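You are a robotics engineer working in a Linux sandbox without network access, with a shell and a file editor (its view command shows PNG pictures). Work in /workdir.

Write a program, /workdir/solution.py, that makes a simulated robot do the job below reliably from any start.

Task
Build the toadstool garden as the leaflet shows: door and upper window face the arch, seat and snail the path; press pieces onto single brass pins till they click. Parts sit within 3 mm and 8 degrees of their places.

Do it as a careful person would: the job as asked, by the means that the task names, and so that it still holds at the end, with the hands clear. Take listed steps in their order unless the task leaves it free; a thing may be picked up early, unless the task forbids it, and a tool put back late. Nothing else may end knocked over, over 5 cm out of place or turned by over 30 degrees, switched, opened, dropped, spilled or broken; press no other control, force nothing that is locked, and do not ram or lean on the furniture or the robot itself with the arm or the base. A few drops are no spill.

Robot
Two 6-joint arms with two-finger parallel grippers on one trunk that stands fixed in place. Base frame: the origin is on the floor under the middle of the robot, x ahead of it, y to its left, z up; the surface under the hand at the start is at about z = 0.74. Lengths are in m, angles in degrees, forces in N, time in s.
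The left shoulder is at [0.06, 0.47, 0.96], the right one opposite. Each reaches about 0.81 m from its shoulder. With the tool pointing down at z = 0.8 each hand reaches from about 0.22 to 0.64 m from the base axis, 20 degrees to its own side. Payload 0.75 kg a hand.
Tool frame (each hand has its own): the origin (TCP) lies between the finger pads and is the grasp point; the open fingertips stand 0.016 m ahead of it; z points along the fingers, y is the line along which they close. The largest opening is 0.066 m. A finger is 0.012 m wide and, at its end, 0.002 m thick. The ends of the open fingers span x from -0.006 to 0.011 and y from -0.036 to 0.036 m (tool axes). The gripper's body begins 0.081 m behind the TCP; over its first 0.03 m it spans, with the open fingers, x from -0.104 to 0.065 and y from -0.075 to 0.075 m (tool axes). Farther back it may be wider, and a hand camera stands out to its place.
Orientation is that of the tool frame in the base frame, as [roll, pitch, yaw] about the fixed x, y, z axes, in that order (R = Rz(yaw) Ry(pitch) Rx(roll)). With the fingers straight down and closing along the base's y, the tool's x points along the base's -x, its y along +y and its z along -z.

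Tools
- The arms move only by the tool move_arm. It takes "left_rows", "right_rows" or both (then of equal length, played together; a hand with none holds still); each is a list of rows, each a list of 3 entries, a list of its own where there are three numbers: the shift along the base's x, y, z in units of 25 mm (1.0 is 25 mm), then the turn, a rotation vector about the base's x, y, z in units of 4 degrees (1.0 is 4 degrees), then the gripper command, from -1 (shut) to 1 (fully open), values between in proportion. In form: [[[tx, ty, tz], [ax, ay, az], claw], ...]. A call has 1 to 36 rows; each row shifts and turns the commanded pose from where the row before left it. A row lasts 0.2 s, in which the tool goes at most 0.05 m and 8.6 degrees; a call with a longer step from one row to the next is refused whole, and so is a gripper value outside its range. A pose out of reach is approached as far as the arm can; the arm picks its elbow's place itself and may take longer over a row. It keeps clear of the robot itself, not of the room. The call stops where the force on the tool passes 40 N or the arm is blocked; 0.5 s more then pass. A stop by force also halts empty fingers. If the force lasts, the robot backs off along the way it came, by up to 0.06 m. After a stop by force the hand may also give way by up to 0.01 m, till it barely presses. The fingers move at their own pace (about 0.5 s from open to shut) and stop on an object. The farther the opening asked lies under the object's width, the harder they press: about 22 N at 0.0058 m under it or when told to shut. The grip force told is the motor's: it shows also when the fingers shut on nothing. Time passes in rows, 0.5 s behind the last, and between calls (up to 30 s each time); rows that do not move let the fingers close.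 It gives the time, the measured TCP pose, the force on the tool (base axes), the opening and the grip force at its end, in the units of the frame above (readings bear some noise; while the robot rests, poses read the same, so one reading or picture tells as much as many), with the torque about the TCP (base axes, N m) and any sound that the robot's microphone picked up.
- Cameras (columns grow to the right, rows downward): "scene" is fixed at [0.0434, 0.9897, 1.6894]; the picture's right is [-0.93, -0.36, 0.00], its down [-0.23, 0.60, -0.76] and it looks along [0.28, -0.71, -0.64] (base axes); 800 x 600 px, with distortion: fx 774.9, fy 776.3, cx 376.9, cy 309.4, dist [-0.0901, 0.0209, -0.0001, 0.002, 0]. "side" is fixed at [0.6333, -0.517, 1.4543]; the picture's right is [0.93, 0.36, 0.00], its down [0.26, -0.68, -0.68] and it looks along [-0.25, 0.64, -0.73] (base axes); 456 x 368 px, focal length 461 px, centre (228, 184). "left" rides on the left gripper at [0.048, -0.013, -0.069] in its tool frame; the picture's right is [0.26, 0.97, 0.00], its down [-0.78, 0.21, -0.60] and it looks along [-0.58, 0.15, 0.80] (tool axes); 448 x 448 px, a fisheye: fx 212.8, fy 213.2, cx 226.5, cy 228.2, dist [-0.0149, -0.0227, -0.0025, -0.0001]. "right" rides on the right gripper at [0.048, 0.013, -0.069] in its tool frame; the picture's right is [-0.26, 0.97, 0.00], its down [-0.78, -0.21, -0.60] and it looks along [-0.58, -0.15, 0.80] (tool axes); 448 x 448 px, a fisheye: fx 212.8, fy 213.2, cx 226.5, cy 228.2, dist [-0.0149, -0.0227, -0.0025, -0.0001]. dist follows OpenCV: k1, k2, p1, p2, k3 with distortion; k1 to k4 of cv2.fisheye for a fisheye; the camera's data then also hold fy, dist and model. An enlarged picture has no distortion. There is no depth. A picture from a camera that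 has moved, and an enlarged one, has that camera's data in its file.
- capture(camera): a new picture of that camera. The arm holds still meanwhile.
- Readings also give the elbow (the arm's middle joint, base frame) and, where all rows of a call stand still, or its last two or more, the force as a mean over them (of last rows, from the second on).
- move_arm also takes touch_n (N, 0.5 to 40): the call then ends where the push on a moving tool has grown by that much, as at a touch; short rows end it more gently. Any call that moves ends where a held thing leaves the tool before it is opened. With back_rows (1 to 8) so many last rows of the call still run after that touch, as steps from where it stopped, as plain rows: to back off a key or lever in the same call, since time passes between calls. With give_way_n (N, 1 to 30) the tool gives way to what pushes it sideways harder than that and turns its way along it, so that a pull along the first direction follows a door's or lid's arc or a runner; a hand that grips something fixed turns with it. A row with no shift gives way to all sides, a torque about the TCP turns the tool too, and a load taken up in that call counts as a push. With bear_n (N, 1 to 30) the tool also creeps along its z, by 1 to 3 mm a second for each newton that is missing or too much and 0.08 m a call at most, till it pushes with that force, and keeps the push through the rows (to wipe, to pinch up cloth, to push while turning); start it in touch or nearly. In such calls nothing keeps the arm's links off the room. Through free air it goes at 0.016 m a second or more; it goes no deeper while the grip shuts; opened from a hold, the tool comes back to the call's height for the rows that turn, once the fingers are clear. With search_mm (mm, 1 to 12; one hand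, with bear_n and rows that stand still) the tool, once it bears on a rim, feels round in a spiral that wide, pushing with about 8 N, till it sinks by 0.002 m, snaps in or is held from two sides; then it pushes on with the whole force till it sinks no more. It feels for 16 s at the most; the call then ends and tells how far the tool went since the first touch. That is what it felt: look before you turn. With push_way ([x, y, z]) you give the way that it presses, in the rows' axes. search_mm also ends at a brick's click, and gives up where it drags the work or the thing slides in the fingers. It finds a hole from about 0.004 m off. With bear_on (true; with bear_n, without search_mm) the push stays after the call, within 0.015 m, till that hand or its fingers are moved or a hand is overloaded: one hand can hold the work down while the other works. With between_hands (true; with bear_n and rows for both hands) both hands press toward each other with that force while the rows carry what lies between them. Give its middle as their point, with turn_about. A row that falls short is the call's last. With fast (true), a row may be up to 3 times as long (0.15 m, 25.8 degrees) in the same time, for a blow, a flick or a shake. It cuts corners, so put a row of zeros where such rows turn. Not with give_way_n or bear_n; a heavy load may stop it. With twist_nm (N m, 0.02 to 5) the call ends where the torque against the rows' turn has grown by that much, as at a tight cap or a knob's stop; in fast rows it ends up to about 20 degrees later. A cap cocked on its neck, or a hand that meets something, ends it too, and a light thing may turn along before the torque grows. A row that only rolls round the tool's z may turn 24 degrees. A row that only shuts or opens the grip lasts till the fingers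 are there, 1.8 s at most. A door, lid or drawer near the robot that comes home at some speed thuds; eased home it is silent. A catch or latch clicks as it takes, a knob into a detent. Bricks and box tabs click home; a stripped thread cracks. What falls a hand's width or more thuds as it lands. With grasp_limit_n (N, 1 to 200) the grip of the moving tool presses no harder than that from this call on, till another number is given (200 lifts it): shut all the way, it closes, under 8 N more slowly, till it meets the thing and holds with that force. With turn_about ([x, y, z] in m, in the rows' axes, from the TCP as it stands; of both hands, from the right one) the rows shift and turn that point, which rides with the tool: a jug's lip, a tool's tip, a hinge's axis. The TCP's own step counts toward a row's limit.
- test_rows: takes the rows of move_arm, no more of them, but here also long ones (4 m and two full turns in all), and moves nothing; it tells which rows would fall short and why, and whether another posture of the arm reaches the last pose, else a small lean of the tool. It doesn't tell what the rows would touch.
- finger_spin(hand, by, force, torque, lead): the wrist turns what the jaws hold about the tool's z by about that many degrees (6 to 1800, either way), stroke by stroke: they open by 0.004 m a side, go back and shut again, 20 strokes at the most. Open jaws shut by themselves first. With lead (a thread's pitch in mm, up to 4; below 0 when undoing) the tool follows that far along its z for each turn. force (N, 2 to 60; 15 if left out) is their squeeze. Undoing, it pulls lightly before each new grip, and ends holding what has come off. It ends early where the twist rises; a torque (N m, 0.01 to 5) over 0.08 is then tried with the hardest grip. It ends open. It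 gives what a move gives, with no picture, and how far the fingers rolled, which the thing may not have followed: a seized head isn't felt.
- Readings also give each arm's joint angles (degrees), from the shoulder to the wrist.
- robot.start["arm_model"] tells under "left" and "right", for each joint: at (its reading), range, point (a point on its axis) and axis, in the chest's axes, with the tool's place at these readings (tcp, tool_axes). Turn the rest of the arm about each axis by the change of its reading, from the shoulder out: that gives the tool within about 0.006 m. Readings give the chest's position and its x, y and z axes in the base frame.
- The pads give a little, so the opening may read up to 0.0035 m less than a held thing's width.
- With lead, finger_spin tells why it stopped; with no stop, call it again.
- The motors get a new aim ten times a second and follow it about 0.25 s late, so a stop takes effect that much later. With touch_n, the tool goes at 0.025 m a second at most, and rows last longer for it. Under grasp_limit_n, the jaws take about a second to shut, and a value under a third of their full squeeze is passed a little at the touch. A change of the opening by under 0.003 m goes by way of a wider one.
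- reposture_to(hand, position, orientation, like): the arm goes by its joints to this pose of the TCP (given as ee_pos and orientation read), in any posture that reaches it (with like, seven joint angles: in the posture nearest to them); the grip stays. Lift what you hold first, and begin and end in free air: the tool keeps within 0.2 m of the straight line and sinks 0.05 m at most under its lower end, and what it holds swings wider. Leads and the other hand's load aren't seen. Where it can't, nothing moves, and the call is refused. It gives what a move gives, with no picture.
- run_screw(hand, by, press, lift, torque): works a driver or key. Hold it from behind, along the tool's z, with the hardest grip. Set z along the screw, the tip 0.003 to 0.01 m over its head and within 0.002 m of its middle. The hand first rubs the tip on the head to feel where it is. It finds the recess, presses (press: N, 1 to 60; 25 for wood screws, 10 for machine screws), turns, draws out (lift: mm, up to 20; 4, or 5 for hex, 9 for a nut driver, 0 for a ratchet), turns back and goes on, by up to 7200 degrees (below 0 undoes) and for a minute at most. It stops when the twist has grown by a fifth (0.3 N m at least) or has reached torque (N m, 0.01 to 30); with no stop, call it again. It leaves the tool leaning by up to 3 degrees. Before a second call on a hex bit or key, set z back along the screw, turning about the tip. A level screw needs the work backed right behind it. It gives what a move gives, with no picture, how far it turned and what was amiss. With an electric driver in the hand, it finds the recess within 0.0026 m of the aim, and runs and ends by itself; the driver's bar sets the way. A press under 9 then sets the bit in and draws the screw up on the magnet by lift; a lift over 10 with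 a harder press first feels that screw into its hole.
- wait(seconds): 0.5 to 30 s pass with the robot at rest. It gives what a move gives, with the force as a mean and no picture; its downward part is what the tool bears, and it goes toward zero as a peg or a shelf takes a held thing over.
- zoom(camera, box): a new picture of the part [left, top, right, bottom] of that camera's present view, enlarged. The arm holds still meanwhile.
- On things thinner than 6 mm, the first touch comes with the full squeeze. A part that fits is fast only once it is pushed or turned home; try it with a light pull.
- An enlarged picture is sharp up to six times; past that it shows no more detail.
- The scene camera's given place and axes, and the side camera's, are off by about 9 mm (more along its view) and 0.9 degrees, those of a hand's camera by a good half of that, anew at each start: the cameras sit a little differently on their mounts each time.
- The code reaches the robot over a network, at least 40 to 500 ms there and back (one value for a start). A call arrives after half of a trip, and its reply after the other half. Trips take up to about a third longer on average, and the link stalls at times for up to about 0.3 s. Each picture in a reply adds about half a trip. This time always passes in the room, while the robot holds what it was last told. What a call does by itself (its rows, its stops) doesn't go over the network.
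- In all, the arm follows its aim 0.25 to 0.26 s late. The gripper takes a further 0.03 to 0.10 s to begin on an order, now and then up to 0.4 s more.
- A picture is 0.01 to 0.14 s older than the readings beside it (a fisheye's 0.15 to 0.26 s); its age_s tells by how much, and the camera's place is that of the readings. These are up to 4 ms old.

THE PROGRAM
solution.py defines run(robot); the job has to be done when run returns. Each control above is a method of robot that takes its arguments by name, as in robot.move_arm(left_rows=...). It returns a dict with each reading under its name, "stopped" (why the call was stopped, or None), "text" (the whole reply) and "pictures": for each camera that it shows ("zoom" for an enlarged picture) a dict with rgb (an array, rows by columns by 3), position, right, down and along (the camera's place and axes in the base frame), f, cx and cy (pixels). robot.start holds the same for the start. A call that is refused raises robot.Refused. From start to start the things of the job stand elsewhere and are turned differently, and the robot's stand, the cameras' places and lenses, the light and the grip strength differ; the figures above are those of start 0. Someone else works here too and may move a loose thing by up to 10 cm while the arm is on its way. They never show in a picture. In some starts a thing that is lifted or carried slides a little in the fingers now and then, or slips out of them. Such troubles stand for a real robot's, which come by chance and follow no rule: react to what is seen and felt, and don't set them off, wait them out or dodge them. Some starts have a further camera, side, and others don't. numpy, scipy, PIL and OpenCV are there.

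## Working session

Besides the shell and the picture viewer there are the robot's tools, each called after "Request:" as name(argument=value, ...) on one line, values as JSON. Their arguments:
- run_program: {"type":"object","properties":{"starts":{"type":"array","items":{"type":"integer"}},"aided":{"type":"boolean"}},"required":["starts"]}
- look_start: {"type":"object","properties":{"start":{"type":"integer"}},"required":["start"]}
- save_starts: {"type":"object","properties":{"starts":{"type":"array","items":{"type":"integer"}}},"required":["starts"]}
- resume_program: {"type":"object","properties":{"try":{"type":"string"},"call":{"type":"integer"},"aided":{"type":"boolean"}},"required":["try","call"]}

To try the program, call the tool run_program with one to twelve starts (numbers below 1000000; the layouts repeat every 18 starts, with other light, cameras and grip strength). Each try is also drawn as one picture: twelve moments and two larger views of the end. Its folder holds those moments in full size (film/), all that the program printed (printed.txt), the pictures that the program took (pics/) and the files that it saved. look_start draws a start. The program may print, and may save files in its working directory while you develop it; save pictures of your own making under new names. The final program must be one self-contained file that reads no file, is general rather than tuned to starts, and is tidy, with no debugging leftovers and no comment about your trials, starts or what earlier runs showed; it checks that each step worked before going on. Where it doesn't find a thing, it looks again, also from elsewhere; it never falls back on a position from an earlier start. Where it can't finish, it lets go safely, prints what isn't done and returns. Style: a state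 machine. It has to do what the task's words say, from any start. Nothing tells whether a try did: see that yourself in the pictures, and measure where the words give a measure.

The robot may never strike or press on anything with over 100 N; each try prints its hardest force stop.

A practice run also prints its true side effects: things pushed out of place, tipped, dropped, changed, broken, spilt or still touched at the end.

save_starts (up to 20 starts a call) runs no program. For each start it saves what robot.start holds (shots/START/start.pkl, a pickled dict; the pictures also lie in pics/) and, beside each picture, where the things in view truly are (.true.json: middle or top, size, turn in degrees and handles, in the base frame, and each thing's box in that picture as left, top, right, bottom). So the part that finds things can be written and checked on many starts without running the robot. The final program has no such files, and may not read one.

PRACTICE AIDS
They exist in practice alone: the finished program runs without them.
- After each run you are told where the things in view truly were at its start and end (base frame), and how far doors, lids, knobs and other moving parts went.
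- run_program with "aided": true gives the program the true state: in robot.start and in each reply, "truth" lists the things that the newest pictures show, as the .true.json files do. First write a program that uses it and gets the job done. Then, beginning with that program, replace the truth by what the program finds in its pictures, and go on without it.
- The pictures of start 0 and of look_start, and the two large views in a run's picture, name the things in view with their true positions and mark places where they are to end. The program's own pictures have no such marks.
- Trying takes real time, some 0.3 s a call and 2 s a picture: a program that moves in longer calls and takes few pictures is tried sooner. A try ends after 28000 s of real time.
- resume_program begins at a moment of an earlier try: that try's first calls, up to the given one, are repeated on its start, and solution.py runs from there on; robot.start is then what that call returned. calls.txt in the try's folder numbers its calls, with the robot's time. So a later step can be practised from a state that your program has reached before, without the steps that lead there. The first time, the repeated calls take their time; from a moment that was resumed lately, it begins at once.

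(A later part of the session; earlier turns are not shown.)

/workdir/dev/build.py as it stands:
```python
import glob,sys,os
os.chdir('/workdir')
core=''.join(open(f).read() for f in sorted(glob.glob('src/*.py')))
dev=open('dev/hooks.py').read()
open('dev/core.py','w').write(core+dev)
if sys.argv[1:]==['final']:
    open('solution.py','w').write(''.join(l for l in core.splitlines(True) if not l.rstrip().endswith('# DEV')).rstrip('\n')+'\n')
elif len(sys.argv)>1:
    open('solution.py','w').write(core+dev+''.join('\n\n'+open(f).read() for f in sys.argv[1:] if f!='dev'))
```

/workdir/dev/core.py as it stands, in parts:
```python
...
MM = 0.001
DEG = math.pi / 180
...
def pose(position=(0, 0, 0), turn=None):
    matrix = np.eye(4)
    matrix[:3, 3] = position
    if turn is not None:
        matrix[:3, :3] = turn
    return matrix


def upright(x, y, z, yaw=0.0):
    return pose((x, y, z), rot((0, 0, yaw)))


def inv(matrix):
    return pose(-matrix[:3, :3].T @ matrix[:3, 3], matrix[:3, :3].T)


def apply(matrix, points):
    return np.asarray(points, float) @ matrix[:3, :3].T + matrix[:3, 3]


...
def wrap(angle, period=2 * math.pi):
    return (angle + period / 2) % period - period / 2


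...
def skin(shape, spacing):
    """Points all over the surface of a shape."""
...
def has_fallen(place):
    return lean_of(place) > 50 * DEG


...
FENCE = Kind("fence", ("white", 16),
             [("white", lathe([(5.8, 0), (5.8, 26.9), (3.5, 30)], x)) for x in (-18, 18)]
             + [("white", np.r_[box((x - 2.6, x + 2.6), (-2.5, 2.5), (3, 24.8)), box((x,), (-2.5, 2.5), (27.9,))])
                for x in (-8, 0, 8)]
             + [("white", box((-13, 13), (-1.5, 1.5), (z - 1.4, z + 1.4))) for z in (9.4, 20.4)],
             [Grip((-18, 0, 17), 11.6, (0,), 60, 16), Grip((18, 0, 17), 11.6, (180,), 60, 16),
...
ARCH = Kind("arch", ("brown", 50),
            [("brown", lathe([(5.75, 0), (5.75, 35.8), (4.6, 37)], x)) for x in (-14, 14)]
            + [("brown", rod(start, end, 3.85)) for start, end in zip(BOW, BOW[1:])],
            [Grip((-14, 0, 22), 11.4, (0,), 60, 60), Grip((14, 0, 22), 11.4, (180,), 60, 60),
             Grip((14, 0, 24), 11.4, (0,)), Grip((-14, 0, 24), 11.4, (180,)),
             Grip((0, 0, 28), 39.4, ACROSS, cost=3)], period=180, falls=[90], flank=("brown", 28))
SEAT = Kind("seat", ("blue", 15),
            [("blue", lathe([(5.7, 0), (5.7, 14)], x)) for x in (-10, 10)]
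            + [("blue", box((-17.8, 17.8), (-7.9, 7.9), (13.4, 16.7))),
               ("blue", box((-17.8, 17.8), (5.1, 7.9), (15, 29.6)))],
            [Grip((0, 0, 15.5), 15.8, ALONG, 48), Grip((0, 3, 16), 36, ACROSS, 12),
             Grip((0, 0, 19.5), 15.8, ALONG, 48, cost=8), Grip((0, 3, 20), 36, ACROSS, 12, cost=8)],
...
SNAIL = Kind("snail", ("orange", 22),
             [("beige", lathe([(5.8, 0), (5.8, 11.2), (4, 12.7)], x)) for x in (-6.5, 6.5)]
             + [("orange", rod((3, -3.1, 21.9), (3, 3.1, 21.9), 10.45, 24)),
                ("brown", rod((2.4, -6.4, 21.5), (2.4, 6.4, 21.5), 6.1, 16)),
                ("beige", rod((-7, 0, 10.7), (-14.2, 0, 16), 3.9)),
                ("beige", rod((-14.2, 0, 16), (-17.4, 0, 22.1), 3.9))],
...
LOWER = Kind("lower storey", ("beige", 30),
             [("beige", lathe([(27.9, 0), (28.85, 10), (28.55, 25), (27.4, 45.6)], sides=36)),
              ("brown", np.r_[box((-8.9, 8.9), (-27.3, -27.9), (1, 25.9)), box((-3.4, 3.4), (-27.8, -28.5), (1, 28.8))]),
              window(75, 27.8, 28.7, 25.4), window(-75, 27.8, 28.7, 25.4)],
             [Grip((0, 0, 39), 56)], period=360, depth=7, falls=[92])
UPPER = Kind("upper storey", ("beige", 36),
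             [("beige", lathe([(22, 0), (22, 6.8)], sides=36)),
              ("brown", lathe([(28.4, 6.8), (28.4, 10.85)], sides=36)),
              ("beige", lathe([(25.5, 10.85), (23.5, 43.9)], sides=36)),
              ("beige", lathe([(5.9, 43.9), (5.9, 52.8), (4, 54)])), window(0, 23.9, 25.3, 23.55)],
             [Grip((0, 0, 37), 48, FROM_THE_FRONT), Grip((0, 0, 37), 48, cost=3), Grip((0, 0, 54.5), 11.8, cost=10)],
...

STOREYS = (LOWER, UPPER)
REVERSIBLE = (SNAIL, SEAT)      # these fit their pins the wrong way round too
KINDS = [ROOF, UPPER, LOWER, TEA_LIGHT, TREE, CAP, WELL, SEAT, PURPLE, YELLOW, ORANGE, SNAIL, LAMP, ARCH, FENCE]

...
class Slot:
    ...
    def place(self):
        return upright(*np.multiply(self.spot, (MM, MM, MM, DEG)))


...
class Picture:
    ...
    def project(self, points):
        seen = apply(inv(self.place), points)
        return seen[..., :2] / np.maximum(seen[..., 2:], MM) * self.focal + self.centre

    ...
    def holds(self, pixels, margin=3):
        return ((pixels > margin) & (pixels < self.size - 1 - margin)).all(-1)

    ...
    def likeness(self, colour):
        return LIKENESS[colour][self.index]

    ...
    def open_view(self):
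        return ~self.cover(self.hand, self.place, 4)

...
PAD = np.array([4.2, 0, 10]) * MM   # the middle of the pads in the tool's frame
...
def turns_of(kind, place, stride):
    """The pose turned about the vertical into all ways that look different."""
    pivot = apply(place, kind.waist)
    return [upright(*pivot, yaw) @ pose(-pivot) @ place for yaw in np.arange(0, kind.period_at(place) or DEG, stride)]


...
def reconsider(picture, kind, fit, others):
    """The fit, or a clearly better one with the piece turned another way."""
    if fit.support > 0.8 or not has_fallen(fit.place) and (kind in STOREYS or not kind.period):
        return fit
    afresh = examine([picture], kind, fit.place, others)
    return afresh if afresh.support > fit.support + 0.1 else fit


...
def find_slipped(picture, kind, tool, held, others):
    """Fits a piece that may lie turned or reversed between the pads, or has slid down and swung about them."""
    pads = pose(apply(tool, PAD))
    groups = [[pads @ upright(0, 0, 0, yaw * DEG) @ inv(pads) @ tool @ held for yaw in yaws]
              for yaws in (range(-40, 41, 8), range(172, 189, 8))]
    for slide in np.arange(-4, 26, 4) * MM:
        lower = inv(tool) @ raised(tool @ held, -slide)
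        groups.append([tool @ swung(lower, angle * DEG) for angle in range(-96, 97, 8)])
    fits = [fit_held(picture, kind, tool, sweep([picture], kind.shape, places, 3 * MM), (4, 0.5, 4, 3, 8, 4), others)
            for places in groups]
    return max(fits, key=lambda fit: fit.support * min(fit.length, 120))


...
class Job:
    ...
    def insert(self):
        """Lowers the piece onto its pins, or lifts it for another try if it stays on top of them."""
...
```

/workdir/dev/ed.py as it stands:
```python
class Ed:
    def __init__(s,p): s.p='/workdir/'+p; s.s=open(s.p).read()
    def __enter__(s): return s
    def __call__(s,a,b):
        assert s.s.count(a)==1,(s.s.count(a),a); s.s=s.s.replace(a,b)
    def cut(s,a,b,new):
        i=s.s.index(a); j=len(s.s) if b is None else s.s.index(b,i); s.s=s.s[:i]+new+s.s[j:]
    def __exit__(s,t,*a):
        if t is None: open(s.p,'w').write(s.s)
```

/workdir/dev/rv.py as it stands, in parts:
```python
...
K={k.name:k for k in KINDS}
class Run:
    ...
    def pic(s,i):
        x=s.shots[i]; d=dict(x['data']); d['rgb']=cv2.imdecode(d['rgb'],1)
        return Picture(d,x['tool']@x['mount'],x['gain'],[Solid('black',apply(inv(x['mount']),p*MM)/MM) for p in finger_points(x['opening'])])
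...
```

Request:
run_program(starts=[75,78,79,80,81,82,83,84,85], aided=true)

```text
start 75: the program ran to its end; ended at 1361 s after 880 calls; force stops 0; side effects: none; picture: runs/025_start75/film.png
truly, at the start (base frame, m): garden base middle [0.458, 0.012, 0.753], turned -86.0 degrees; picket fence middle [0.588, -0.269, 0.755], turned 100.0 degrees; picket fence middle [0.602, 0.122, 0.755], turned 141.0 degrees; picket fence middle [0.313, -0.248, 0.755], turned -156.0 degrees; picket fence middle [0.318, -0.087, 0.755], turned -3.0 degrees; rose arch middle [0.601, -0.041, 0.768], turned -72.0 degrees; blue garden seat middle [0.332, -0.145, 0.755], turned 89.0 degrees; orange snail middle [0.629, -0.127, 0.756], turned -64.0 degrees; battery tea light middle [0.326, 0.19, 0.757], turned -97.0 degrees; lower cottage storey middle [0.402, 0.21, 0.763], turned -63.0 degrees; upper cottage storey middle [0.486, 0.228, 0.767], turned -114.0 degrees; red cottage roof middle [0.592, 0.248, 0.771], turned -87.0 degrees; stone well middle [0.624, -0.188, 0.75], turned -104.0 degrees; tiny yellow toadstool middle [0.388, -0.204, 0.758], turned 134.0 degrees; tiny purple toadstool middle [0.315, -0.199, 0.758], turned 122.0 degrees; tiny orange toadstool middle [0.458, -0.198, 0.758], turned -121.0 degrees
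truly, at the end (base frame, m): garden base middle [0.458, 0.012, 0.753], turned -86.0 degrees; picket fence middle [0.415, 0.115, 0.773], turned -176.0 degrees; picket fence middle [0.383, 0.062, 0.773], turned 94.0 degrees; picket fence middle [0.429, -0.097, 0.773], turned -176.0 degrees; picket fence middle [0.39, -0.048, 0.773], turned 94.0 degrees; rose arch middle [0.387, 0.007, 0.786], turned -87.0 degrees; blue garden seat middle [0.427, -0.023, 0.773], turned -176.0 degrees; orange snail middle [0.481, -0.083, 0.774], turned -86.0 degrees; battery tea light middle [0.49, 0.014, 0.775], turned 22.0 degrees; lower cottage storey middle [0.49, 0.015, 0.781], turned -86.0 degrees; upper cottage storey middle [0.49, 0.015, 0.824], turned -86.0 degrees; red cottage roof middle [0.489, 0.016, 0.872], turned -127.0 degrees; stone well middle [0.429, -0.063, 0.768], turned -40.0 degrees; tiny yellow toadstool middle [0.463, 0.084, 0.776], turned -167.0 degrees; tiny purple toadstool middle [0.417, 0.079, 0.776], turned 110.0 degrees; tiny orange toadstool middle [0.469, -0.043, 0.776], turned -38.0 degrees
trouble: the upper storey has slipped out
the garden is built
cpu 102 shots 179 MB 350

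start 78: the program ran to its end; ended at 1086 s after 738 calls; force stops 0; side effects: none; picture: runs/025_start78/film.png
truly, at the start (base frame, m): garden base middle [0.482, 0.062, 0.753], turned -90.0 degrees; picket fence middle [0.336, -0.148, 0.755], turned -14.0 degrees; picket fence middle [0.403, -0.161, 0.755], turned 48.0 degrees; picket fence middle [0.64, 0.05, 0.755], turned -79.0 degrees; picket fence middle [0.355, 0.013, 0.755], turned 127.0 degrees; rose arch middle [0.487, -0.122, 0.768], turned -84.0 degrees; blue garden seat middle [0.498, -0.191, 0.755], turned 101.0 degrees; orange snail middle [0.366, 0.075, 0.756], turned -85.0 degrees; battery tea light middle [0.416, 0.321, 0.757], turned -167.0 degrees; lower cottage storey middle [0.383, 0.245, 0.763], turned -58.0 degrees; upper cottage storey middle [0.512, 0.319, 0.767], turned -101.0 degrees; red cottage roof middle [0.621, 0.26, 0.771], turned -177.0 degrees; stone well middle [0.372, -0.097, 0.75], turned -59.0 degrees; tiny yellow toadstool middle [0.611, -0.158, 0.758], turned 107.0 degrees; tiny purple toadstool middle [0.661, -0.195, 0.758], turned -87.0 degrees; tiny orange toadstool middle [0.64, -0.044, 0.758], turned -56.0 degrees
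truly, at the end (base frame, m): garden base middle [0.482, 0.062, 0.753], turned -90.0 degrees; picket fence middle [0.411, 0.007, 0.773], turned 91.0 degrees; picket fence middle [0.446, -0.044, 0.773], turned 0.0 degrees; picket fence middle [0.446, 0.168, 0.773], turned 0.0 degrees; picket fence middle [0.41, 0.118, 0.773], turned 90.0 degrees; rose arch middle [0.41, 0.062, 0.786], turned -90.0 degrees; blue garden seat middle [0.449, 0.029, 0.773], turned 180.0 degrees; orange snail middle [0.499, -0.034, 0.774], turned -89.0 degrees; battery tea light middle [0.416, 0.321, 0.757], turned -167.0 degrees; lower cottage storey middle [0.383, 0.245, 0.763], turned -58.0 degrees; upper cottage storey middle [0.512, 0.319, 0.767], turned -101.0 degrees; red cottage roof middle [0.621, 0.26, 0.771], turned -177.0 degrees; stone well middle [0.448, -0.011, 0.768], turned 16.0 degrees; tiny yellow toadstool middle [0.491, 0.134, 0.776], turned -171.0 degrees; tiny purple toadstool middle [0.446, 0.132, 0.776], turned -66.0 degrees; tiny orange toadstool middle [0.657, -0.028, 0.753], turned 14.0 degrees
trouble: the orange toadstool has slipped out
trouble: no way was found to fetch the orange toadstool
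trouble: no way was found to fetch the orange toadstool
trouble: no way was found to fetch the orange toadstool
trouble: no way was found to fetch the orange toadstool
not in place: orange toadstool, tea light, tree, tree, lower storey, upper storey, roof, small cap
cpu 109 shots 200 MB 350

start 79: the program ran to its end; ended at 1090 s after 863 calls; force stops 0; side effects: none; picture: runs/025_start79/film.png
truly, at the start (base frame, m): garden base middle [0.482, 0.012, 0.753], turned -90.0 degrees; picket fence middle [0.605, -0.177, 0.755], turned -84.0 degrees; picket fence middle [0.467, -0.247, 0.755], turned 20.0 degrees; picket fence middle [0.605, -0.087, 0.755], turned 75.0 degrees; picket fence middle [0.306, -0.216, 0.755], turned 129.0 degrees; rose arch middle [0.53, -0.147, 0.768], turned -81.0 degrees; blue garden seat middle [0.549, -0.281, 0.755], turned -93.0 degrees; orange snail middle [0.426, -0.14, 0.756], turned -137.0 degrees; battery tea light middle [0.49, 0.208, 0.757], turned 59.0 degrees; lower cottage storey middle [0.344, 0.015, 0.763], turned 16.0 degrees; upper cottage storey middle [0.365, 0.211, 0.767], turned 139.0 degrees; red cottage roof middle [0.603, 0.258, 0.771], turned 4.0 degrees; stone well middle [0.391, -0.205, 0.75], turned -54.0 degrees; tiny yellow toadstool middle [0.344, -0.08, 0.758], turned -178.0 degrees; tiny purple toadstool middle [0.544, -0.223, 0.758], turned -116.0 degrees; tiny orange toadstool middle [0.607, 0.026, 0.758], turned 13.0 degrees
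truly, at the end (base frame, m): garden base middle [0.482, 0.012, 0.753], turned -90.0 degrees; picket fence middle [0.445, 0.118, 0.773], turned 0.0 degrees; picket fence middle [0.411, -0.043, 0.773], turned 90.0 degrees; picket fence middle [0.411, 0.067, 0.773], turned 90.0 degrees; picket fence middle [0.446, -0.094, 0.773], turned -180.0 degrees; rose arch middle [0.411, 0.012, 0.786], turned -90.0 degrees; blue garden seat middle [0.449, -0.02, 0.773], turned -180.0 degrees; orange snail middle [0.499, -0.084, 0.774], turned -89.0 degrees; battery tea light middle [0.514, 0.012, 0.775], turned 71.0 degrees; lower cottage storey middle [0.513, 0.013, 0.781], turned -90.0 degrees; upper cottage storey middle [0.513, 0.013, 0.824], turned -88.0 degrees; red cottage roof middle [0.513, 0.013, 0.872], turned -39.0 degrees; stone well middle [0.448, -0.061, 0.768], turned -19.0 degrees; tiny yellow toadstool middle [0.492, 0.084, 0.776], turned -145.0 degrees; tiny purple toadstool middle [0.446, 0.082, 0.776], turned -79.0 degrees; tiny orange toadstool middle [0.49, -0.043, 0.776], turned 74.0 degrees
trouble: the well is not where it was
trouble: the hand does not get down to the orange toadstool
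the garden is built
cpu 88 shots 181 MB 364

start 80: the program ran to its end; ended at 1010 s after 814 calls; force stops 0; side effects: none; picture: runs/025_start80/film.png
truly, at the start (base frame, m): garden base middle [0.47, -0.099, 0.753], turned -89.0 degrees; picket fence middle [0.542, -0.284, 0.755], turned -153.0 degrees; picket fence middle [0.605, -0.135, 0.755], turned -176.0 degrees; picket fence middle [0.68, -0.268, 0.755], turned 84.0 degrees; picket fence middle [0.723, -0.301, 0.755], turned -50.0 degrees; rose arch middle [0.594, -0.203, 0.768], turned -75.0 degrees; blue garden seat middle [0.586, -0.34, 0.755], turned -130.0 degrees; orange snail middle [0.486, -0.277, 0.756], turned 51.0 degrees; battery tea light middle [0.292, 0.161, 0.757], turned -133.0 degrees; lower cottage storey middle [0.397, 0.143, 0.763], turned -67.0 degrees; upper cottage storey middle [0.485, 0.142, 0.767], turned -110.0 degrees; red cottage roof middle [0.585, 0.13, 0.771], turned -92.0 degrees; stone well middle [0.357, -0.252, 0.75], turned -85.0 degrees; tiny yellow toadstool middle [0.427, -0.265, 0.758], turned -28.0 degrees; tiny purple toadstool middle [0.326, -0.171, 0.758], turned -133.0 degrees; tiny orange toadstool middle [0.282, -0.25, 0.758], turned 111.0 degrees
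truly, at the end (base frame, m): garden base middle [0.47, -0.099, 0.753], turned -89.0 degrees; picket fence middle [0.398, -0.046, 0.773], turned -89.0 degrees; picket fence middle [0.436, -0.206, 0.773], turned -179.0 degrees; picket fence middle [0.432, 0.006, 0.773], turned 2.0 degrees; picket fence middle [0.4, -0.155, 0.773], turned -89.0 degrees; rose arch middle [0.399, -0.1, 0.786], turned -89.0 degrees; blue garden seat middle [0.437, -0.133, 0.773], turned -179.0 degrees; orange snail middle [0.488, -0.196, 0.774], turned -89.0 degrees; battery tea light middle [0.501, -0.099, 0.775], turned -119.0 degrees; lower cottage storey middle [0.501, -0.098, 0.781], turned -91.0 degrees; upper cottage storey middle [0.501, -0.099, 0.824], turned -90.0 degrees; red cottage roof middle [0.501, -0.099, 0.872], turned -150.0 degrees; stone well middle [0.437, -0.173, 0.768], turned -35.0 degrees; tiny yellow toadstool middle [0.478, -0.027, 0.776], turned -76.0 degrees; tiny purple toadstool middle [0.433, -0.03, 0.776], turned -118.0 degrees; tiny orange toadstool middle [0.479, -0.154, 0.776], turned 61.0 degrees
the garden is built
cpu 83 shots 140 MB 368

start 81: the program ran to its end; ended at 1047 s after 837 calls; force stops 0; side effects: none; picture: runs/025_start81/film.png
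truly, at the start (base frame, m): garden base middle [0.487, 0.029, 0.753], turned -91.0 degrees; picket fence middle [0.636, -0.173, 0.755], turned 133.0 degrees; picket fence middle [0.666, -0.268, 0.755], turned -4.0 degrees; picket fence middle [0.572, -0.173, 0.755], turned 78.0 degrees; picket fence middle [0.295, -0.042, 0.755], turned -167.0 degrees; rose arch middle [0.52, -0.202, 0.768], turned -97.0 degrees; blue garden seat middle [0.317, -0.089, 0.755], turned 160.0 degrees; orange snail middle [0.352, -0.029, 0.756], turned 8.0 degrees; battery tea light middle [0.311, 0.179, 0.757], turned -77.0 degrees; lower cottage storey middle [0.392, 0.223, 0.763], turned -172.0 degrees; upper cottage storey middle [0.648, 0.04, 0.767], turned -15.0 degrees; red cottage roof middle [0.602, 0.246, 0.771], turned 165.0 degrees; stone well middle [0.433, -0.233, 0.75], turned -1.0 degrees; tiny yellow toadstool middle [0.404, -0.179, 0.758], turned -163.0 degrees; tiny purple toadstool middle [0.355, -0.26, 0.758], turned -136.0 degrees; tiny orange toadstool middle [0.282, 0.115, 0.758], turned 80.0 degrees
truly, at the end (base frame, m): garden base middle [0.487, 0.029, 0.753], turned -91.0 degrees; picket fence middle [0.452, 0.136, 0.773], turned 0.0 degrees; picket fence middle [0.416, -0.025, 0.773], turned 89.0 degrees; picket fence middle [0.45, -0.076, 0.773], turned -1.0 degrees; picket fence middle [0.417, 0.085, 0.773], turned -90.0 degrees; rose arch middle [0.416, 0.03, 0.786], turned -91.0 degrees; blue garden seat middle [0.454, -0.003, 0.773], turned 178.0 degrees; orange snail middle [0.503, -0.068, 0.774], turned -91.0 degrees; battery tea light middle [0.519, 0.028, 0.775], turned -9.0 degrees; lower cottage storey middle [0.519, 0.03, 0.781],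 turned -91.0 degrees; upper cottage storey middle [0.518, 0.031, 0.824], turned -92.0 degrees; red cottage roof middle [0.519, 0.03, 0.872], turned 164.0 degrees; stone well middle [0.452, -0.043, 0.768], turned 41.0 degrees; tiny yellow toadstool middle [0.498, 0.101, 0.776], turned -118.0 degrees; tiny purple toadstool middle [0.452, 0.1, 0.776], turned -119.0 degrees; tiny orange toadstool middle [0.495, -0.026, 0.776], turned -157.0 degrees
trouble: the small cap is not where it was
the garden is built
cpu 86 shots 158 MB 363

start 82: the program ran to its end; ended at 796 s after 679 calls; force stops 0; side effects: none; picture: runs/025_start82/film.png
truly, at the start (base frame, m): garden base middle [0.482, -0.088, 0.753], turned -90.0 degrees; picket fence middle [0.509, -0.318, 0.755], turned -105.0 degrees; picket fence middle [0.423, -0.258, 0.755], turned 13.0 degrees; picket fence middle [0.32, -0.272, 0.755], turned -53.0 degrees; picket fence middle [0.605, -0.162, 0.755], turned 128.0 degrees; rose arch middle [0.546, -0.304, 0.768], turned -91.0 degrees; blue garden seat middle [0.594, -0.345, 0.755], turned 129.0 degrees; orange snail middle [0.292, -0.003, 0.756], turned 14.0 degrees; battery tea light middle [0.326, -0.069, 0.757], turned 159.0 degrees; lower cottage storey middle [0.389, 0.119, 0.763], turned -83.0 degrees; upper cottage storey middle [0.482, 0.116, 0.767], turned -98.0 degrees; red cottage roof middle [0.587, 0.139, 0.771], turned -88.0 degrees; stone well middle [0.276, 0.054, 0.75], turned 3.0 degrees; tiny yellow toadstool middle [0.274, -0.141, 0.758], turned 120.0 degrees; tiny purple toadstool middle [0.291, -0.198, 0.758], turned 33.0 degrees; tiny orange toadstool middle [0.326, -0.336, 0.758], turned 174.0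 degrees
truly, at the end (base frame, m): garden base middle [0.482, -0.088, 0.753], turned -90.0 degrees; picket fence middle [0.411, -0.143, 0.773], turned -90.0 degrees; picket fence middle [0.411, -0.033, 0.773], turned 90.0 degrees; picket fence middle [0.446, -0.194, 0.773], turned 180.0 degrees; picket fence middle [0.445, 0.018, 0.773], turned 180.0 degrees; rose arch middle [0.411, -0.089, 0.786], turned -91.0 degrees; blue garden seat middle [0.448, -0.121, 0.773], turned 180.0 degrees; orange snail middle [0.498, -0.185, 0.774], turned -90.0 degrees; battery tea light middle [0.514, -0.089, 0.775], turned 111.0 degrees; lower cottage storey middle [0.513, -0.088, 0.781], turned -89.0 degrees; upper cottage storey middle [0.513, -0.087, 0.824], turned -89.0 degrees; red cottage roof middle [0.514, -0.087, 0.872], turned -131.0 degrees; stone well middle [0.448, -0.161, 0.768], turned 1.0 degrees; tiny yellow toadstool middle [0.492, -0.016, 0.776], turned -14.0 degrees; tiny purple toadstool middle [0.446, -0.018, 0.776], turned 20.0 degrees; tiny orange toadstool middle [0.49, -0.143, 0.776], turned 114.0 degrees
the garden is built
cpu 73 shots 134 MB 364

start 83: the program ran to its end; ended at 1116 s after 787 calls; force stops 0; side effects: none; picture: runs/025_start83/film.png
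truly, at the start (base frame, m): garden base middle [0.482, 0.112, 0.753], turned -90.0 degrees; picket fence middle [0.583, -0.14, 0.755], turned -18.0 degrees; picket fence middle [0.6, 0.216, 0.755], turned -100.0 degrees; picket fence middle [0.488, -0.123, 0.755], turned 110.0 degrees; picket fence middle [0.638, 0.105, 0.755], turned 90.0 degrees; rose arch middle [0.557, -0.076, 0.768], turned -79.0 degrees; blue garden seat middle [0.653, -0.074, 0.755], turned -179.0 degrees; orange snail middle [0.438, -0.055, 0.756], turned 91.0 degrees; battery tea light middle [0.286, 0.133, 0.757], turned -168.0 degrees; lower cottage storey middle [0.412, 0.32, 0.763], turned -73.0 degrees; upper cottage storey middle [0.533, 0.307, 0.767], turned -98.0 degrees; red cottage roof middle [0.653, 0.315, 0.771], turned -86.0 degrees; stone well middle [0.289, 0.06, 0.75], turned 59.0 degrees; tiny yellow toadstool middle [0.308, -0.043, 0.758], turned 88.0 degrees; tiny purple toadstool middle [0.363, 0.064, 0.758], turned 83.0 degrees; tiny orange toadstool middle [0.297, 0.202, 0.758], turned -56.0 degrees
truly, at the end (base frame, m): garden base middle [0.493, 0.15, 0.753], turned -90.0 degrees; picket fence middle [0.457, 0.044, 0.773], turned -1.0 degrees; picket fence middle [0.422, 0.095, 0.773], turned -90.0 degrees; picket fence middle [0.421, 0.205, 0.773], turned 90.0 degrees; picket fence middle [0.457, 0.256, 0.773], turned -1.0 degrees; rose arch middle [0.422, 0.15, 0.786], turned 89.0 degrees; blue garden seat middle [0.46, 0.117, 0.773], turned 179.0 degrees; orange snail middle [0.51, 0.054, 0.774], turned -91.0 degrees; battery tea light middle [0.524, 0.151, 0.775], turned -14.0 degrees; lower cottage storey middle [0.525, 0.15, 0.781], turned -90.0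 degrees; upper cottage storey middle [0.525, 0.15, 0.824], turned -90.0 degrees; red cottage roof middle [0.526, 0.15, 0.872], turned -101.0 degrees; stone well middle [0.459, 0.077, 0.768], turned -49.0 degrees; tiny yellow toadstool middle [0.503, 0.222, 0.776], turned 132.0 degrees; tiny purple toadstool middle [0.457, 0.22, 0.776], turned -1.0 degrees; tiny orange toadstool middle [0.501, 0.095, 0.776], turned 73.0 degrees
trouble: the views of the lawn do not agree
the garden is built
cpu 101 shots 156 MB 362

start 84: the program ran to its end; ended at 1222 s after 804 calls; force stops 0; side effects: none; picture: runs/025_start84/film.png
truly, at the start (base frame, m): garden base middle [0.512, -0.039, 0.753], turned -86.0 degrees; picket fence middle [0.687, -0.158, 0.755], turned 135.0 degrees; picket fence middle [0.519, -0.221, 0.755], turned -40.0 degrees; picket fence middle [0.57, -0.284, 0.755], turned -33.0 degrees; picket fence middle [0.355, -0.192, 0.755], turned -116.0 degrees; rose arch middle [0.569, -0.214, 0.768], turned -82.0 degrees; blue garden seat middle [0.421, -0.29, 0.755], turned -148.0 degrees; orange snail middle [0.343, -0.271, 0.756], turned 111.0 degrees; battery tea light middle [0.425, 0.218, 0.757], turned -106.0 degrees; lower cottage storey middle [0.44, 0.142, 0.763], turned -81.0 degrees; upper cottage storey middle [0.539, 0.192, 0.767], turned -115.0 degrees; red cottage roof middle [0.643, 0.173, 0.771], turned -85.0 degrees; stone well middle [0.343, -0.117, 0.75], turned -141.0 degrees; tiny yellow toadstool middle [0.618, -0.207, 0.758], turned -145.0 degrees; tiny purple toadstool middle [0.416, -0.222, 0.758], turned -105.0 degrees; tiny orange toadstool middle [0.664, -0.049, 0.758], turned 140.0 degrees
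truly, at the end (base frame, m): garden base middle [0.511, -0.039, 0.753], turned -86.0 degrees; picket fence middle [0.467, 0.064, 0.773], turned -176.0 degrees; picket fence middle [0.436, 0.01, 0.773], turned 94.0 degrees; picket fence middle [0.445, -0.099, 0.773], turned 94.0 degrees; picket fence middle [0.483, -0.148, 0.773], turned -176.0 degrees; rose arch middle [0.44, -0.044, 0.786], turned -87.0 degrees; blue garden seat middle [0.481, -0.075, 0.773], turned -176.0 degrees; orange snail middle [0.535, -0.134, 0.774], turned -86.0 degrees; battery tea light middle [0.542, -0.037, 0.775], turned -150.0 degrees; lower cottage storey middle [0.542, -0.037, 0.781], turned -86.0 degrees; upper cottage storey middle [0.542, -0.038, 0.824], turned 102.0 degrees; red cottage roof middle [0.541, -0.038, 0.872], turned -122.0 degrees; stone well middle [0.483, -0.115, 0.768], turned -93.0 degrees; tiny yellow toadstool middle [0.516, 0.033, 0.776], turned -127.0 degrees; tiny purple toadstool middle [0.47, 0.028, 0.776], turned 1.0 degrees; tiny orange toadstool middle [0.523, -0.093, 0.776], turned -162.0 degrees
the garden is built
cpu 92 shots 146 MB 363

start 85: the program ran to its end; ended at 913 s after 771 calls; force stops 0; side effects: none; picture: runs/025_start85/film.png
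truly, at the start (base frame, m): garden base middle [0.479, -0.103, 0.753], turned -90.0 degrees; picket fence middle [0.516, -0.335, 0.755], turned -52.0 degrees; picket fence middle [0.355, -0.292, 0.755], turned -130.0 degrees; picket fence middle [0.621, -0.01, 0.755], turned 50.0 degrees; picket fence middle [0.623, -0.151, 0.755], turned 107.0 degrees; rose arch middle [0.616, -0.267, 0.768], turned -106.0 degrees; blue garden seat middle [0.756, -0.342, 0.755], turned -6.0 degrees; orange snail middle [0.611, -0.354, 0.756], turned -20.0 degrees; battery tea light middle [0.338, 0.018, 0.757], turned 7.0 degrees; lower cottage storey middle [0.405, 0.097, 0.763], turned -75.0 degrees; upper cottage storey middle [0.485, 0.142, 0.767], turned -110.0 degrees; red cottage roof middle [0.582, 0.112, 0.771], turned -90.0 degrees; stone well middle [0.298, -0.333, 0.75], turned 117.0 degrees; tiny yellow toadstool middle [0.278, -0.054, 0.758], turned -95.0 degrees; tiny purple toadstool middle [0.462, -0.305, 0.758], turned -178.0 degrees; tiny orange toadstool middle [0.278, -0.147, 0.758], turned -57.0 degrees
truly, at the end (base frame, m): garden base middle [0.479, -0.103, 0.753], turned -90.0 degrees; picket fence middle [0.442, -0.21, 0.773], turned 0.0 degrees; picket fence middle [0.407, -0.158, 0.773], turned -89.0 degrees; picket fence middle [0.443, 0.002, 0.773], turned 0.0 degrees; picket fence middle [0.408, -0.048, 0.773], turned 90.0 degrees; rose arch middle [0.407, -0.103, 0.786], turned -90.0 degrees; blue garden seat middle [0.446, -0.136, 0.773], turned 179.0 degrees; orange snail middle [0.495, -0.2, 0.774], turned -90.0 degrees; battery tea light middle [0.511, -0.103, 0.775], turned -9.0 degrees; lower cottage storey middle [0.511, -0.103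, 0.781], turned -90.0 degrees; upper cottage storey middle [0.511, -0.104, 0.824], turned -91.0 degrees; red cottage roof middle [0.511, -0.104, 0.872], turned -135.0 degrees; stone well middle [0.444, -0.176, 0.768], turned -179.0 degrees; tiny yellow toadstool middle [0.489, -0.031, 0.776], turned -151.0 degrees; tiny purple toadstool middle [0.443, -0.033, 0.776], turned -118.0 degrees; tiny orange toadstool middle [0.487, -0.158, 0.776], turned 112.0 degrees
the garden is built
cpu 77 shots 138 MB 366
```

```bash
cd /workdir; grep -E "marks" runs/025_start84/log.txt; grep -v "steer" runs/025_start84/log.txt | awk '/ITEM upper/{c++} /ITEM roof/{c=0} c>=1' | cut -c1-130 | head -40; grep -h "marks upper" runs/02[2-5]_*/log.txt | awk '{printf "%s/%s ", $5,$6}'
```

```text
199/89    marks upper storey 122.5 60.0 -117
199/89    marks lower storey 469.9 193.5 -84
998/652 ITEM upper storey aside [370. -40.] from [538.2 190.4] left [ 0.  0. 37.] tilt 20.0 cost 1.59
1003/655    shot 121
1003/655   look 0.95 [-0.2  0.5  0.4  0.  -0.   0.1]
1010/662   down [ 0.7 -0.6  0.8 -0.  -0.6 -0.5]
1012/663   shut 47.3 48.0 [-0.1 -1.   0.1 -0.1 -0.4 -0.1]
1018/666    shot 122
1018/666   held 0.93 407 [ 0.   0.1  0.1  0.1  0.1 -0.4] 47.3
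1027/673   left [ 0.9 -0.6 -1.1  0.3  0.2  0.5]
1033/674 ITEM upper storey (0, 32, 40, 0) from [370.3 -41.6] right [ 0.  0. 37.] tilt 30.0 cost 1.08
1038/677    shot 123
1038/677   look 0.97 [-0.2 -0.3 -0.2 -0.  -0.   0.7]
1044/682   down [-0.4 -1.   0.9  0.3 -0.6 -0.7]
1046/683   shut 46.9 48.0 [-0.4 -1.   0.7  0.4 -0.6 -0.6]
1052/686    shot 124
1052/686   held 0.95 278 [   3.1    0.2    5.8  -87.7    0.4 -147.7] 46.0
1052/686   lawn [-0.5 -0.1 -0.2 -0.2  0.2 -0.1]
1052/686   under 0.82 201 [ 0.2  0.8  0.8  0.1 -0.   0.6]
1052/686 REPLAN upper storey aside [ 575. -245.] from [541.8 -38.4] right [ 0.  0. 37.] tilt 30.0 cost 0.29
1058/688    shot 125
1058/688   held 0.97 269 [ 0.1 -0.   0.1  0.2  0.2  0.3] 46.0
1068/696   left [ 0.9  1.4  0.5  0.3 -0.3  0.6]
1068/696 ITEM upper storey (0, 32, 40, 0) from [ 577.  -244.4] right [ 0.  0. 37.] tilt 30.0 cost 25.55
1077/699    shot 126
1077/699   look 0.95 [ 0.4  1.6  0.9  0.  -0.  -0.1]
1082/704   down [ 0.3  0.3  1.   0.1 -0.1 -0.1]
1084/705   shut 46.6 48.0 [0.7 0.6 1.6 0.1 0.1 0. ]
1095/709    shot 127
1095/709   held 0.87 284 [ 0.5  0.1 -0.1  0.1  0.   0.1] 46.6
1095/709   lawn [ 0.9  0.6  0.8  0.   0.  -0.1]
1095/709   under 0.74 192 [ 0.6  0.6  0.8 -0.   0.   0.1]
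1097/711    shot 128
1097/711   held 0.91 283 [-0.   0.   0.  -0.1  0.  -0.1] 46.6
1097/711   lawn [-0.9 -0.7 -1.6 -0.1  0.1  0. ]
1097/711   under 0.77 202 [ 0.5  0.6  0.9  0.  -0.2  0.2]
1103/716   over [ 0.2  0.3  7.   0.4 -0.1  0.3]
1104/717   in [ 0.6  0.6  7.1  0.4 -0.2  0.3] False
1105/718   feel 2 [-1.2 -1.5 -1.6 -0.   0.3  0.1] False
1106/719   press 2 [-1.7 -1.2 -1.5  0.2  0.3  0. ] False
1107/721    shot 129
1107/721   held 0.81 282 [-0.   0.   0.   0.   0.3 -0.1] 46.6
23.8/9.8 104.3/50.1 117.8/44.9 86.0/30.7 103.6/39.8 98.8/49.7 11.9/4.4 102.3/46.8 129.7/55.4 126.3/61.3 109.2/51.2 111.4/58.3 159.3/63.1 94.2/40.0 91.2/39.6 110.5/46.2 29.8/10.9 96.9/40.8 24.6/8.4 102.3/52.3 120.3/40.9 33.0/11.1 97.8/46.0 99.1/47.0 113.8/45.7 59.5/20.7 103.1/45.2 11.1/4.4 92.9/42.3 125.3/56.9 76.8/45.6 106.3/59.6 122.5/60.0 114.3/48.2 
```

```bash
cd /workdir/dev; python rv.py 25 84 "[123,124,125,126]" 4 300 0.8; sed -n '/^def fit_shape/,/^def /p' ../src/e_vision.py
```

```text
def fit_shape(pictures, shape, place, freedom, spans=(6, 4, 2, 2), others=(), prior=None):
    """Moves the shape till its outline lies on the pictures' edges.

    freedom holds the standard deviations about the prior pose, or a whole covariance matrix.
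    """
    prior = place if prior is None else prior
    stiffness = np.linalg.inv(freedom) if freedom.ndim == 2 else np.diag(freedom ** -2.0)
    fit = Fit(place)
    for span in spans:
        found = []
        for picture in pictures:
            outline = trace(picture, shape, fit.place, others)
            if len(outline.points):
                slopes = picture.slopes(apply(fit.place, outline.points), fit.place[:3, 3])
                found.append((np.einsum("ni,nij->nj", outline.normals, slopes), *find_edges(picture, outline, span)))
        if not found:
            return Fit(fit.place)
        slopes, offsets, worth = (np.concatenate(column) for column in zip(*found))
        step = np.zeros(6)
        for width in (span / 2, span / 3, span / 4, span / 4):
            weights = worth / (width ** 2 + (offsets - slopes @ step) ** 2) / 3
            certainty = slopes.T @ (slopes * weights[:, None])
            step = np.linalg.solve(certainty + stiffness,
                                   slopes.T @ (weights * offsets) + stiffness @ gap(fit.place, prior))
        support = np.mean((np.abs(offsets - slopes @ step) < 1.2) * np.minimum(worth / 0.25, 1))
        fit = Fit(nudged(fit.place, step), support, len(worth), certainty)
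    return fit
```

View /workdir/dev/v.png

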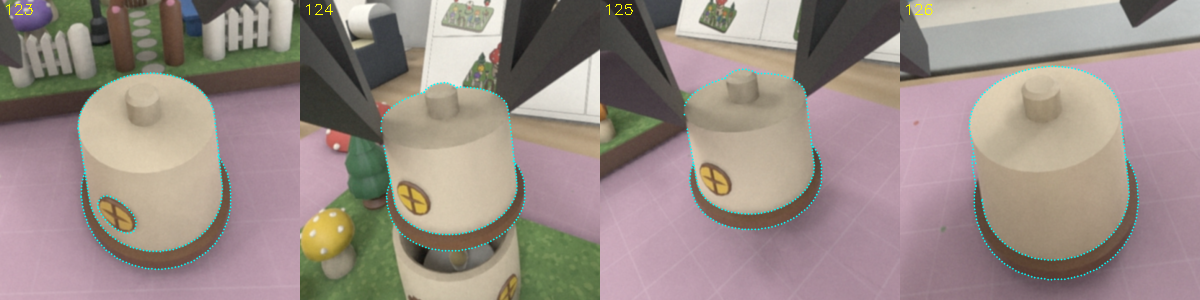

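```bash
cd /workdir; python - <<'E'
import sys; sys.path.insert(0,'dev')
from ed import Ed
with Ed('src/h_find.py') as e:
    e.cut("    pads = pose(apply(tool, PAD))\n    groups","    for slide in np","""    pads, ranges = pose(apply(tool, PAD)), (range(-40, 41, 8), range(172, 189, 8))
    groups = [[pads @ upright(0, 0, 0, yaw * DEG) @ inv(pads) @ tool @ held for yaw in yaws]
              for yaws in ranges[:(kind in OBLONG) + (kind in REVERSIBLE)]]
""")
    e("if fit.support > 0.8 or not has_fallen(fit.place) and (kind in STOREYS or not kind.period):","if fit.support > 0.8 or not (kind in OBLONG or has_fallen(fit.place)):")
with Ed('src/d_kit.py') as e:
    e("STOREYS = (LOWER, UPPER)\n","STOREYS = (LOWER, UPPER)\nOBLONG = (FENCE, ARCH, SNAIL, SEAT)\n")
E
python dev/build.py dev; cd dev; cat > marks.py <<'E'
from rv import *
import core
def scores(picture,kind,place):
    marks = [solid for solid in kind.shape if norm(solid.points.mean(0)[:2]) > 0.02]
    spots = skin(marks, 1.5 * MM); places = turns_of(kind, place, 3 * DEG)
    marked = np.maximum(picture.likeness("brown"), picture.likeness("pane"))
    points = np.array([apply(turned, spots) for turned in places])
    outward, sight = (points - place[:3, 3]) * (1, 1, 0), picture.place[:3, 3] - points
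    facing = (outward * sight).sum(2) / norm(outward, axis=2) / norm(sight, axis=2)
    pixels = picture.project(points)
    columns, rows = np.moveaxis(np.clip(pixels, 0, picture.size - 1).astype(int), -1, 0)
    weights = np.maximum(facing - 0.15, 0) * picture.holds(pixels) * picture.open_view[rows, columns]
    return (weights * marked[rows, columns]).sum(1),(weights * (1 - marked[rows, columns])).sum(1)
for name in ('upper storey','lower storey'):
  print(name)
  for d in sorted(glob.glob('/workdir/runs/02[2-5]_start*')):
    n=int(d.split('/')[-1][:3]); st=int(d.split('start')[1]); r=Run(n,st)
    for t,i,a in r.keep:
        if t=='check' and a[0]==name:
            f,m=scores(r.pic(i),K[name],a[1]); s=f-.6*m; b=s.argmax()
            print(f"{st}: {f[0]:.0f}/{m[0]:.0f} {wrap(b*3,360):.0f} {f[b]:.0f}/{m[b]:.0f}",end=' | ')
  print()
E
python marks.py
```

```text
upper storey
53: 15/10 -3 15/9 | 55: 4/2 0 4/2 | 57: 9/4 0 9/4 | 58: 0/0 0 0/0 | 59: 26/19 -3 25/16 | 60: 16/13 -3 16/12 | 61: 19/9 0 19/9 | 62: 1/2 -6 0/0 | 63: 0/0 0 0/0 | 65: 15/8 0 15/8 | 66: 17/13 -3 16/11 | 67: 4/2 -3 3/1 | 68: 7/4 -3 6/2 | 69: 17/12 0 17/12 | 70: 16/12 0 16/12 | 72: 17/9 0 17/9 | 74: 12/7 -3 13/7 | 71: 15/9 0 15/9 | 76: 0/0 0 0/0 | 77: 21/25 0 21/25 | 75: 22/17 0 22/17 | 79: 21/13 0 21/13 | 80: 0/1 -3 0/0 | 81: 0/0 0 0/0 | 82: 12/5 -3 11/3 | 83: 2/1 -3 2/1 | 84: 0/0 0 0/0 | 85: 6/3 -3 5/2 | 
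lower storey
53: 2/3 72 1/1 | 55: 16/13 0 16/13 | 57: 18/22 3 17/19 | 58: 6/3 0 6/3 | 59: 31/33 -3 31/29 | 60: 26/27 3 25/23 | 61: 22/21 0 22/21 | 62: 38/40 -3 37/35 | 63: 35/23 0 35/23 | 65: 2/4 72 1/1 | 66: 55/43 0 55/43 | 67: 39/32 0 39/32 | 68: 86/71 0 86/71 | 69: 79/66 -3 81/66 | 70: 58/57 -3 59/56 | 72: 13/13 -153 13/13 | 74: 11/9 -153 10/8 | 71: 1/1 0 1/1 | 76: 0/0 0 0/0 | 77: 29/28 0 29/28 | 75: 43/36 0 43/36 | 79: 21/21 0 21/21 | 80: 31/34 -3 31/29 | 81: 22/17 0 22/17 | 82: 33/26 0 33/26 | 83: 1/1 3 0/0 | 84: 64/55 -3 61/49 | 85: 30/21 0 30/21 | 
```

```bash
cd /workdir/dev; cat moved.py | head -20 | cut -c1-170; for n in 22 23 25; do python moved.py $n 2>&1 | cut -c1-150 | head -12; done
```

```text
"""jumps of things that were not being handled: python moved.py RUN"""
from tr import *
for d in sorted(glob.glob(f'/workdir/runs/{int(sys.argv[1]):03d}_start*')):
    r=Run(int(sys.argv[1]),int(d.split('_start')[1])); C=r.calls(); last={}; hands=[]; out=[]
    for n,(name,kw,rep) in enumerate(C):
        for s in('left','right'):
            if s+'_ee_pos' in rep: hands.append((n,np.array(rep[s+'_ee_pos'])))
        for x in rep.get('truth') or []:
            if x['name']=='picket fence': continue
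            c=np.array(x['centre']); o=last.get(x['name'])
            if o and norm(c-o[1])>0.008:
                near=min(norm(h-o[1]) for m,h in hands if m>=o[0]-1)
                if near>0.045: out.append(f"{x['name'][-9:]} calls {o[0]}..{n} t {rep['clock']:.0f} by {((c-o[1])/MM).round()} turn {x['yaw']-o[2]} nearest {near:.2f} bef
            last[x['name']]=(n,c,x['yaw'])
    if out: print(d.split('_start')[1],out[:4])
53 ['tea light calls 487..488 t 658 by [-47.  47.   0.] turn 2.0 nearest 0.05 before 0.06']
63 ['ge storey calls 690..691 t 1010 by [-126.  -10.   76.] turn -78.0 nearest 0.05 before 0.04']
66 ['tea light calls 535..536 t 676 by [-22.  50.   0.] turn 0.0 nearest 0.05 before 0.01']
68 ['ge storey calls 37..38 t 100 by [-66.   7.   0.] turn 2.0 nearest 0.11 before 0.13']
70 ['rden seat calls 293..294 t 422 by [  4. -63.   0.] turn -5.0 nearest 0.05 before 0.16']
72 ['toadstool calls 435..436 t 659 by [-13. -71.   0.] turn 8.0 nearest 0.05 before 0.09']
83 ['rden base calls 13..14 t 31 by [11. 38.  0.] turn 0.0 nearest 0.15 before 0.14']
```

```bash
cd /workdir; grep -v "shot" runs/025_start79/log.txt | awk '/ITEM orange/{c++} c==1' | head -22 | cut -c1-120 | sed 's/     steer//; s/  */ /g'; grep -E "ITEM orange" runs/025_start79/log.txt | cut -c1-130
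```

```text
612/455 ITEM orange toadstool (55, 8, 0, 0) from [603.3 24.5] right [ 0. 0. 24.] tilt 49.0 cost 9.25
618/458 look 0.9 [ 0.7 0.3 -0.6 0. -0. -0. ]
619/459 [ -3.3 -1.1 -10. ] [-8.6 2.7 -6. ] -> [1.1 4.4 6.7] [0.2 0.3 0.4]
620/460 [ 1.1 4.4 -10. ] [ 1.4 4.6 -15.6] -> [ 0.5 -0.3 -2.4] [0. 0.6 0.4]
621/461 [ 0.5 -0.3 -9.5] [ -1.2 -0.8 -12.5] -> [1.2 0.4 4.7] [0.2 0.5 0.5]
622/462 [ 1.2 0.4 -2.4] [2.7 2.5 1.2] -> [-1.5 -2.2 -4.7] [0. 0.6 0.4]
622/463 [-1.5 -2.2 -2. ] [ 5.7 -4.2 11.6] -> [ 1.3 -2.3 0.1] [ 0.4 -0.3 0.2]
623/464 [ 1.3 -2.3 -2. ] [-0.1 -3.7 -3. ] -> [2.8 0.9 3.6] [ 0.4 -0.5 0.1]
624/465 [2.8 0.9 2.6] [-4.3 3. -9.7] -> [1.2 1.7 2.9] [0.3 0.2 0.2]
625/466 [1.2 1.7 2.9] [2. 2.5 1.2] -> [-2. -1.8 -6.8] [-0.1 0.5 0.2]
626/467 [-2. -1.8 -4.4] [-1.2 -1. 5.3] -> [-1.4 -1. -1.8] [0.2 0.3 0.3]
626/467 TROUBLE the hand does not get down to the orange toadstool
694/509 survey 10 [('roof', 601, 257, -2), ('uppe', 362, 212, 134), ('lowe', 340, 15, 16), ('tea ', 487, 208, 3), ('tree
612/455 ITEM orange toadstool (55, 8, 0, 0) from [603.3  24.5] right [ 0.  0. 24.] tilt 49.0 cost 9.25
699/510 ITEM orange toadstool (55, 8, 0, 0) from [604.   24.8] right [ 0.  0. 24.] tilt 49.0 cost 7.79
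```

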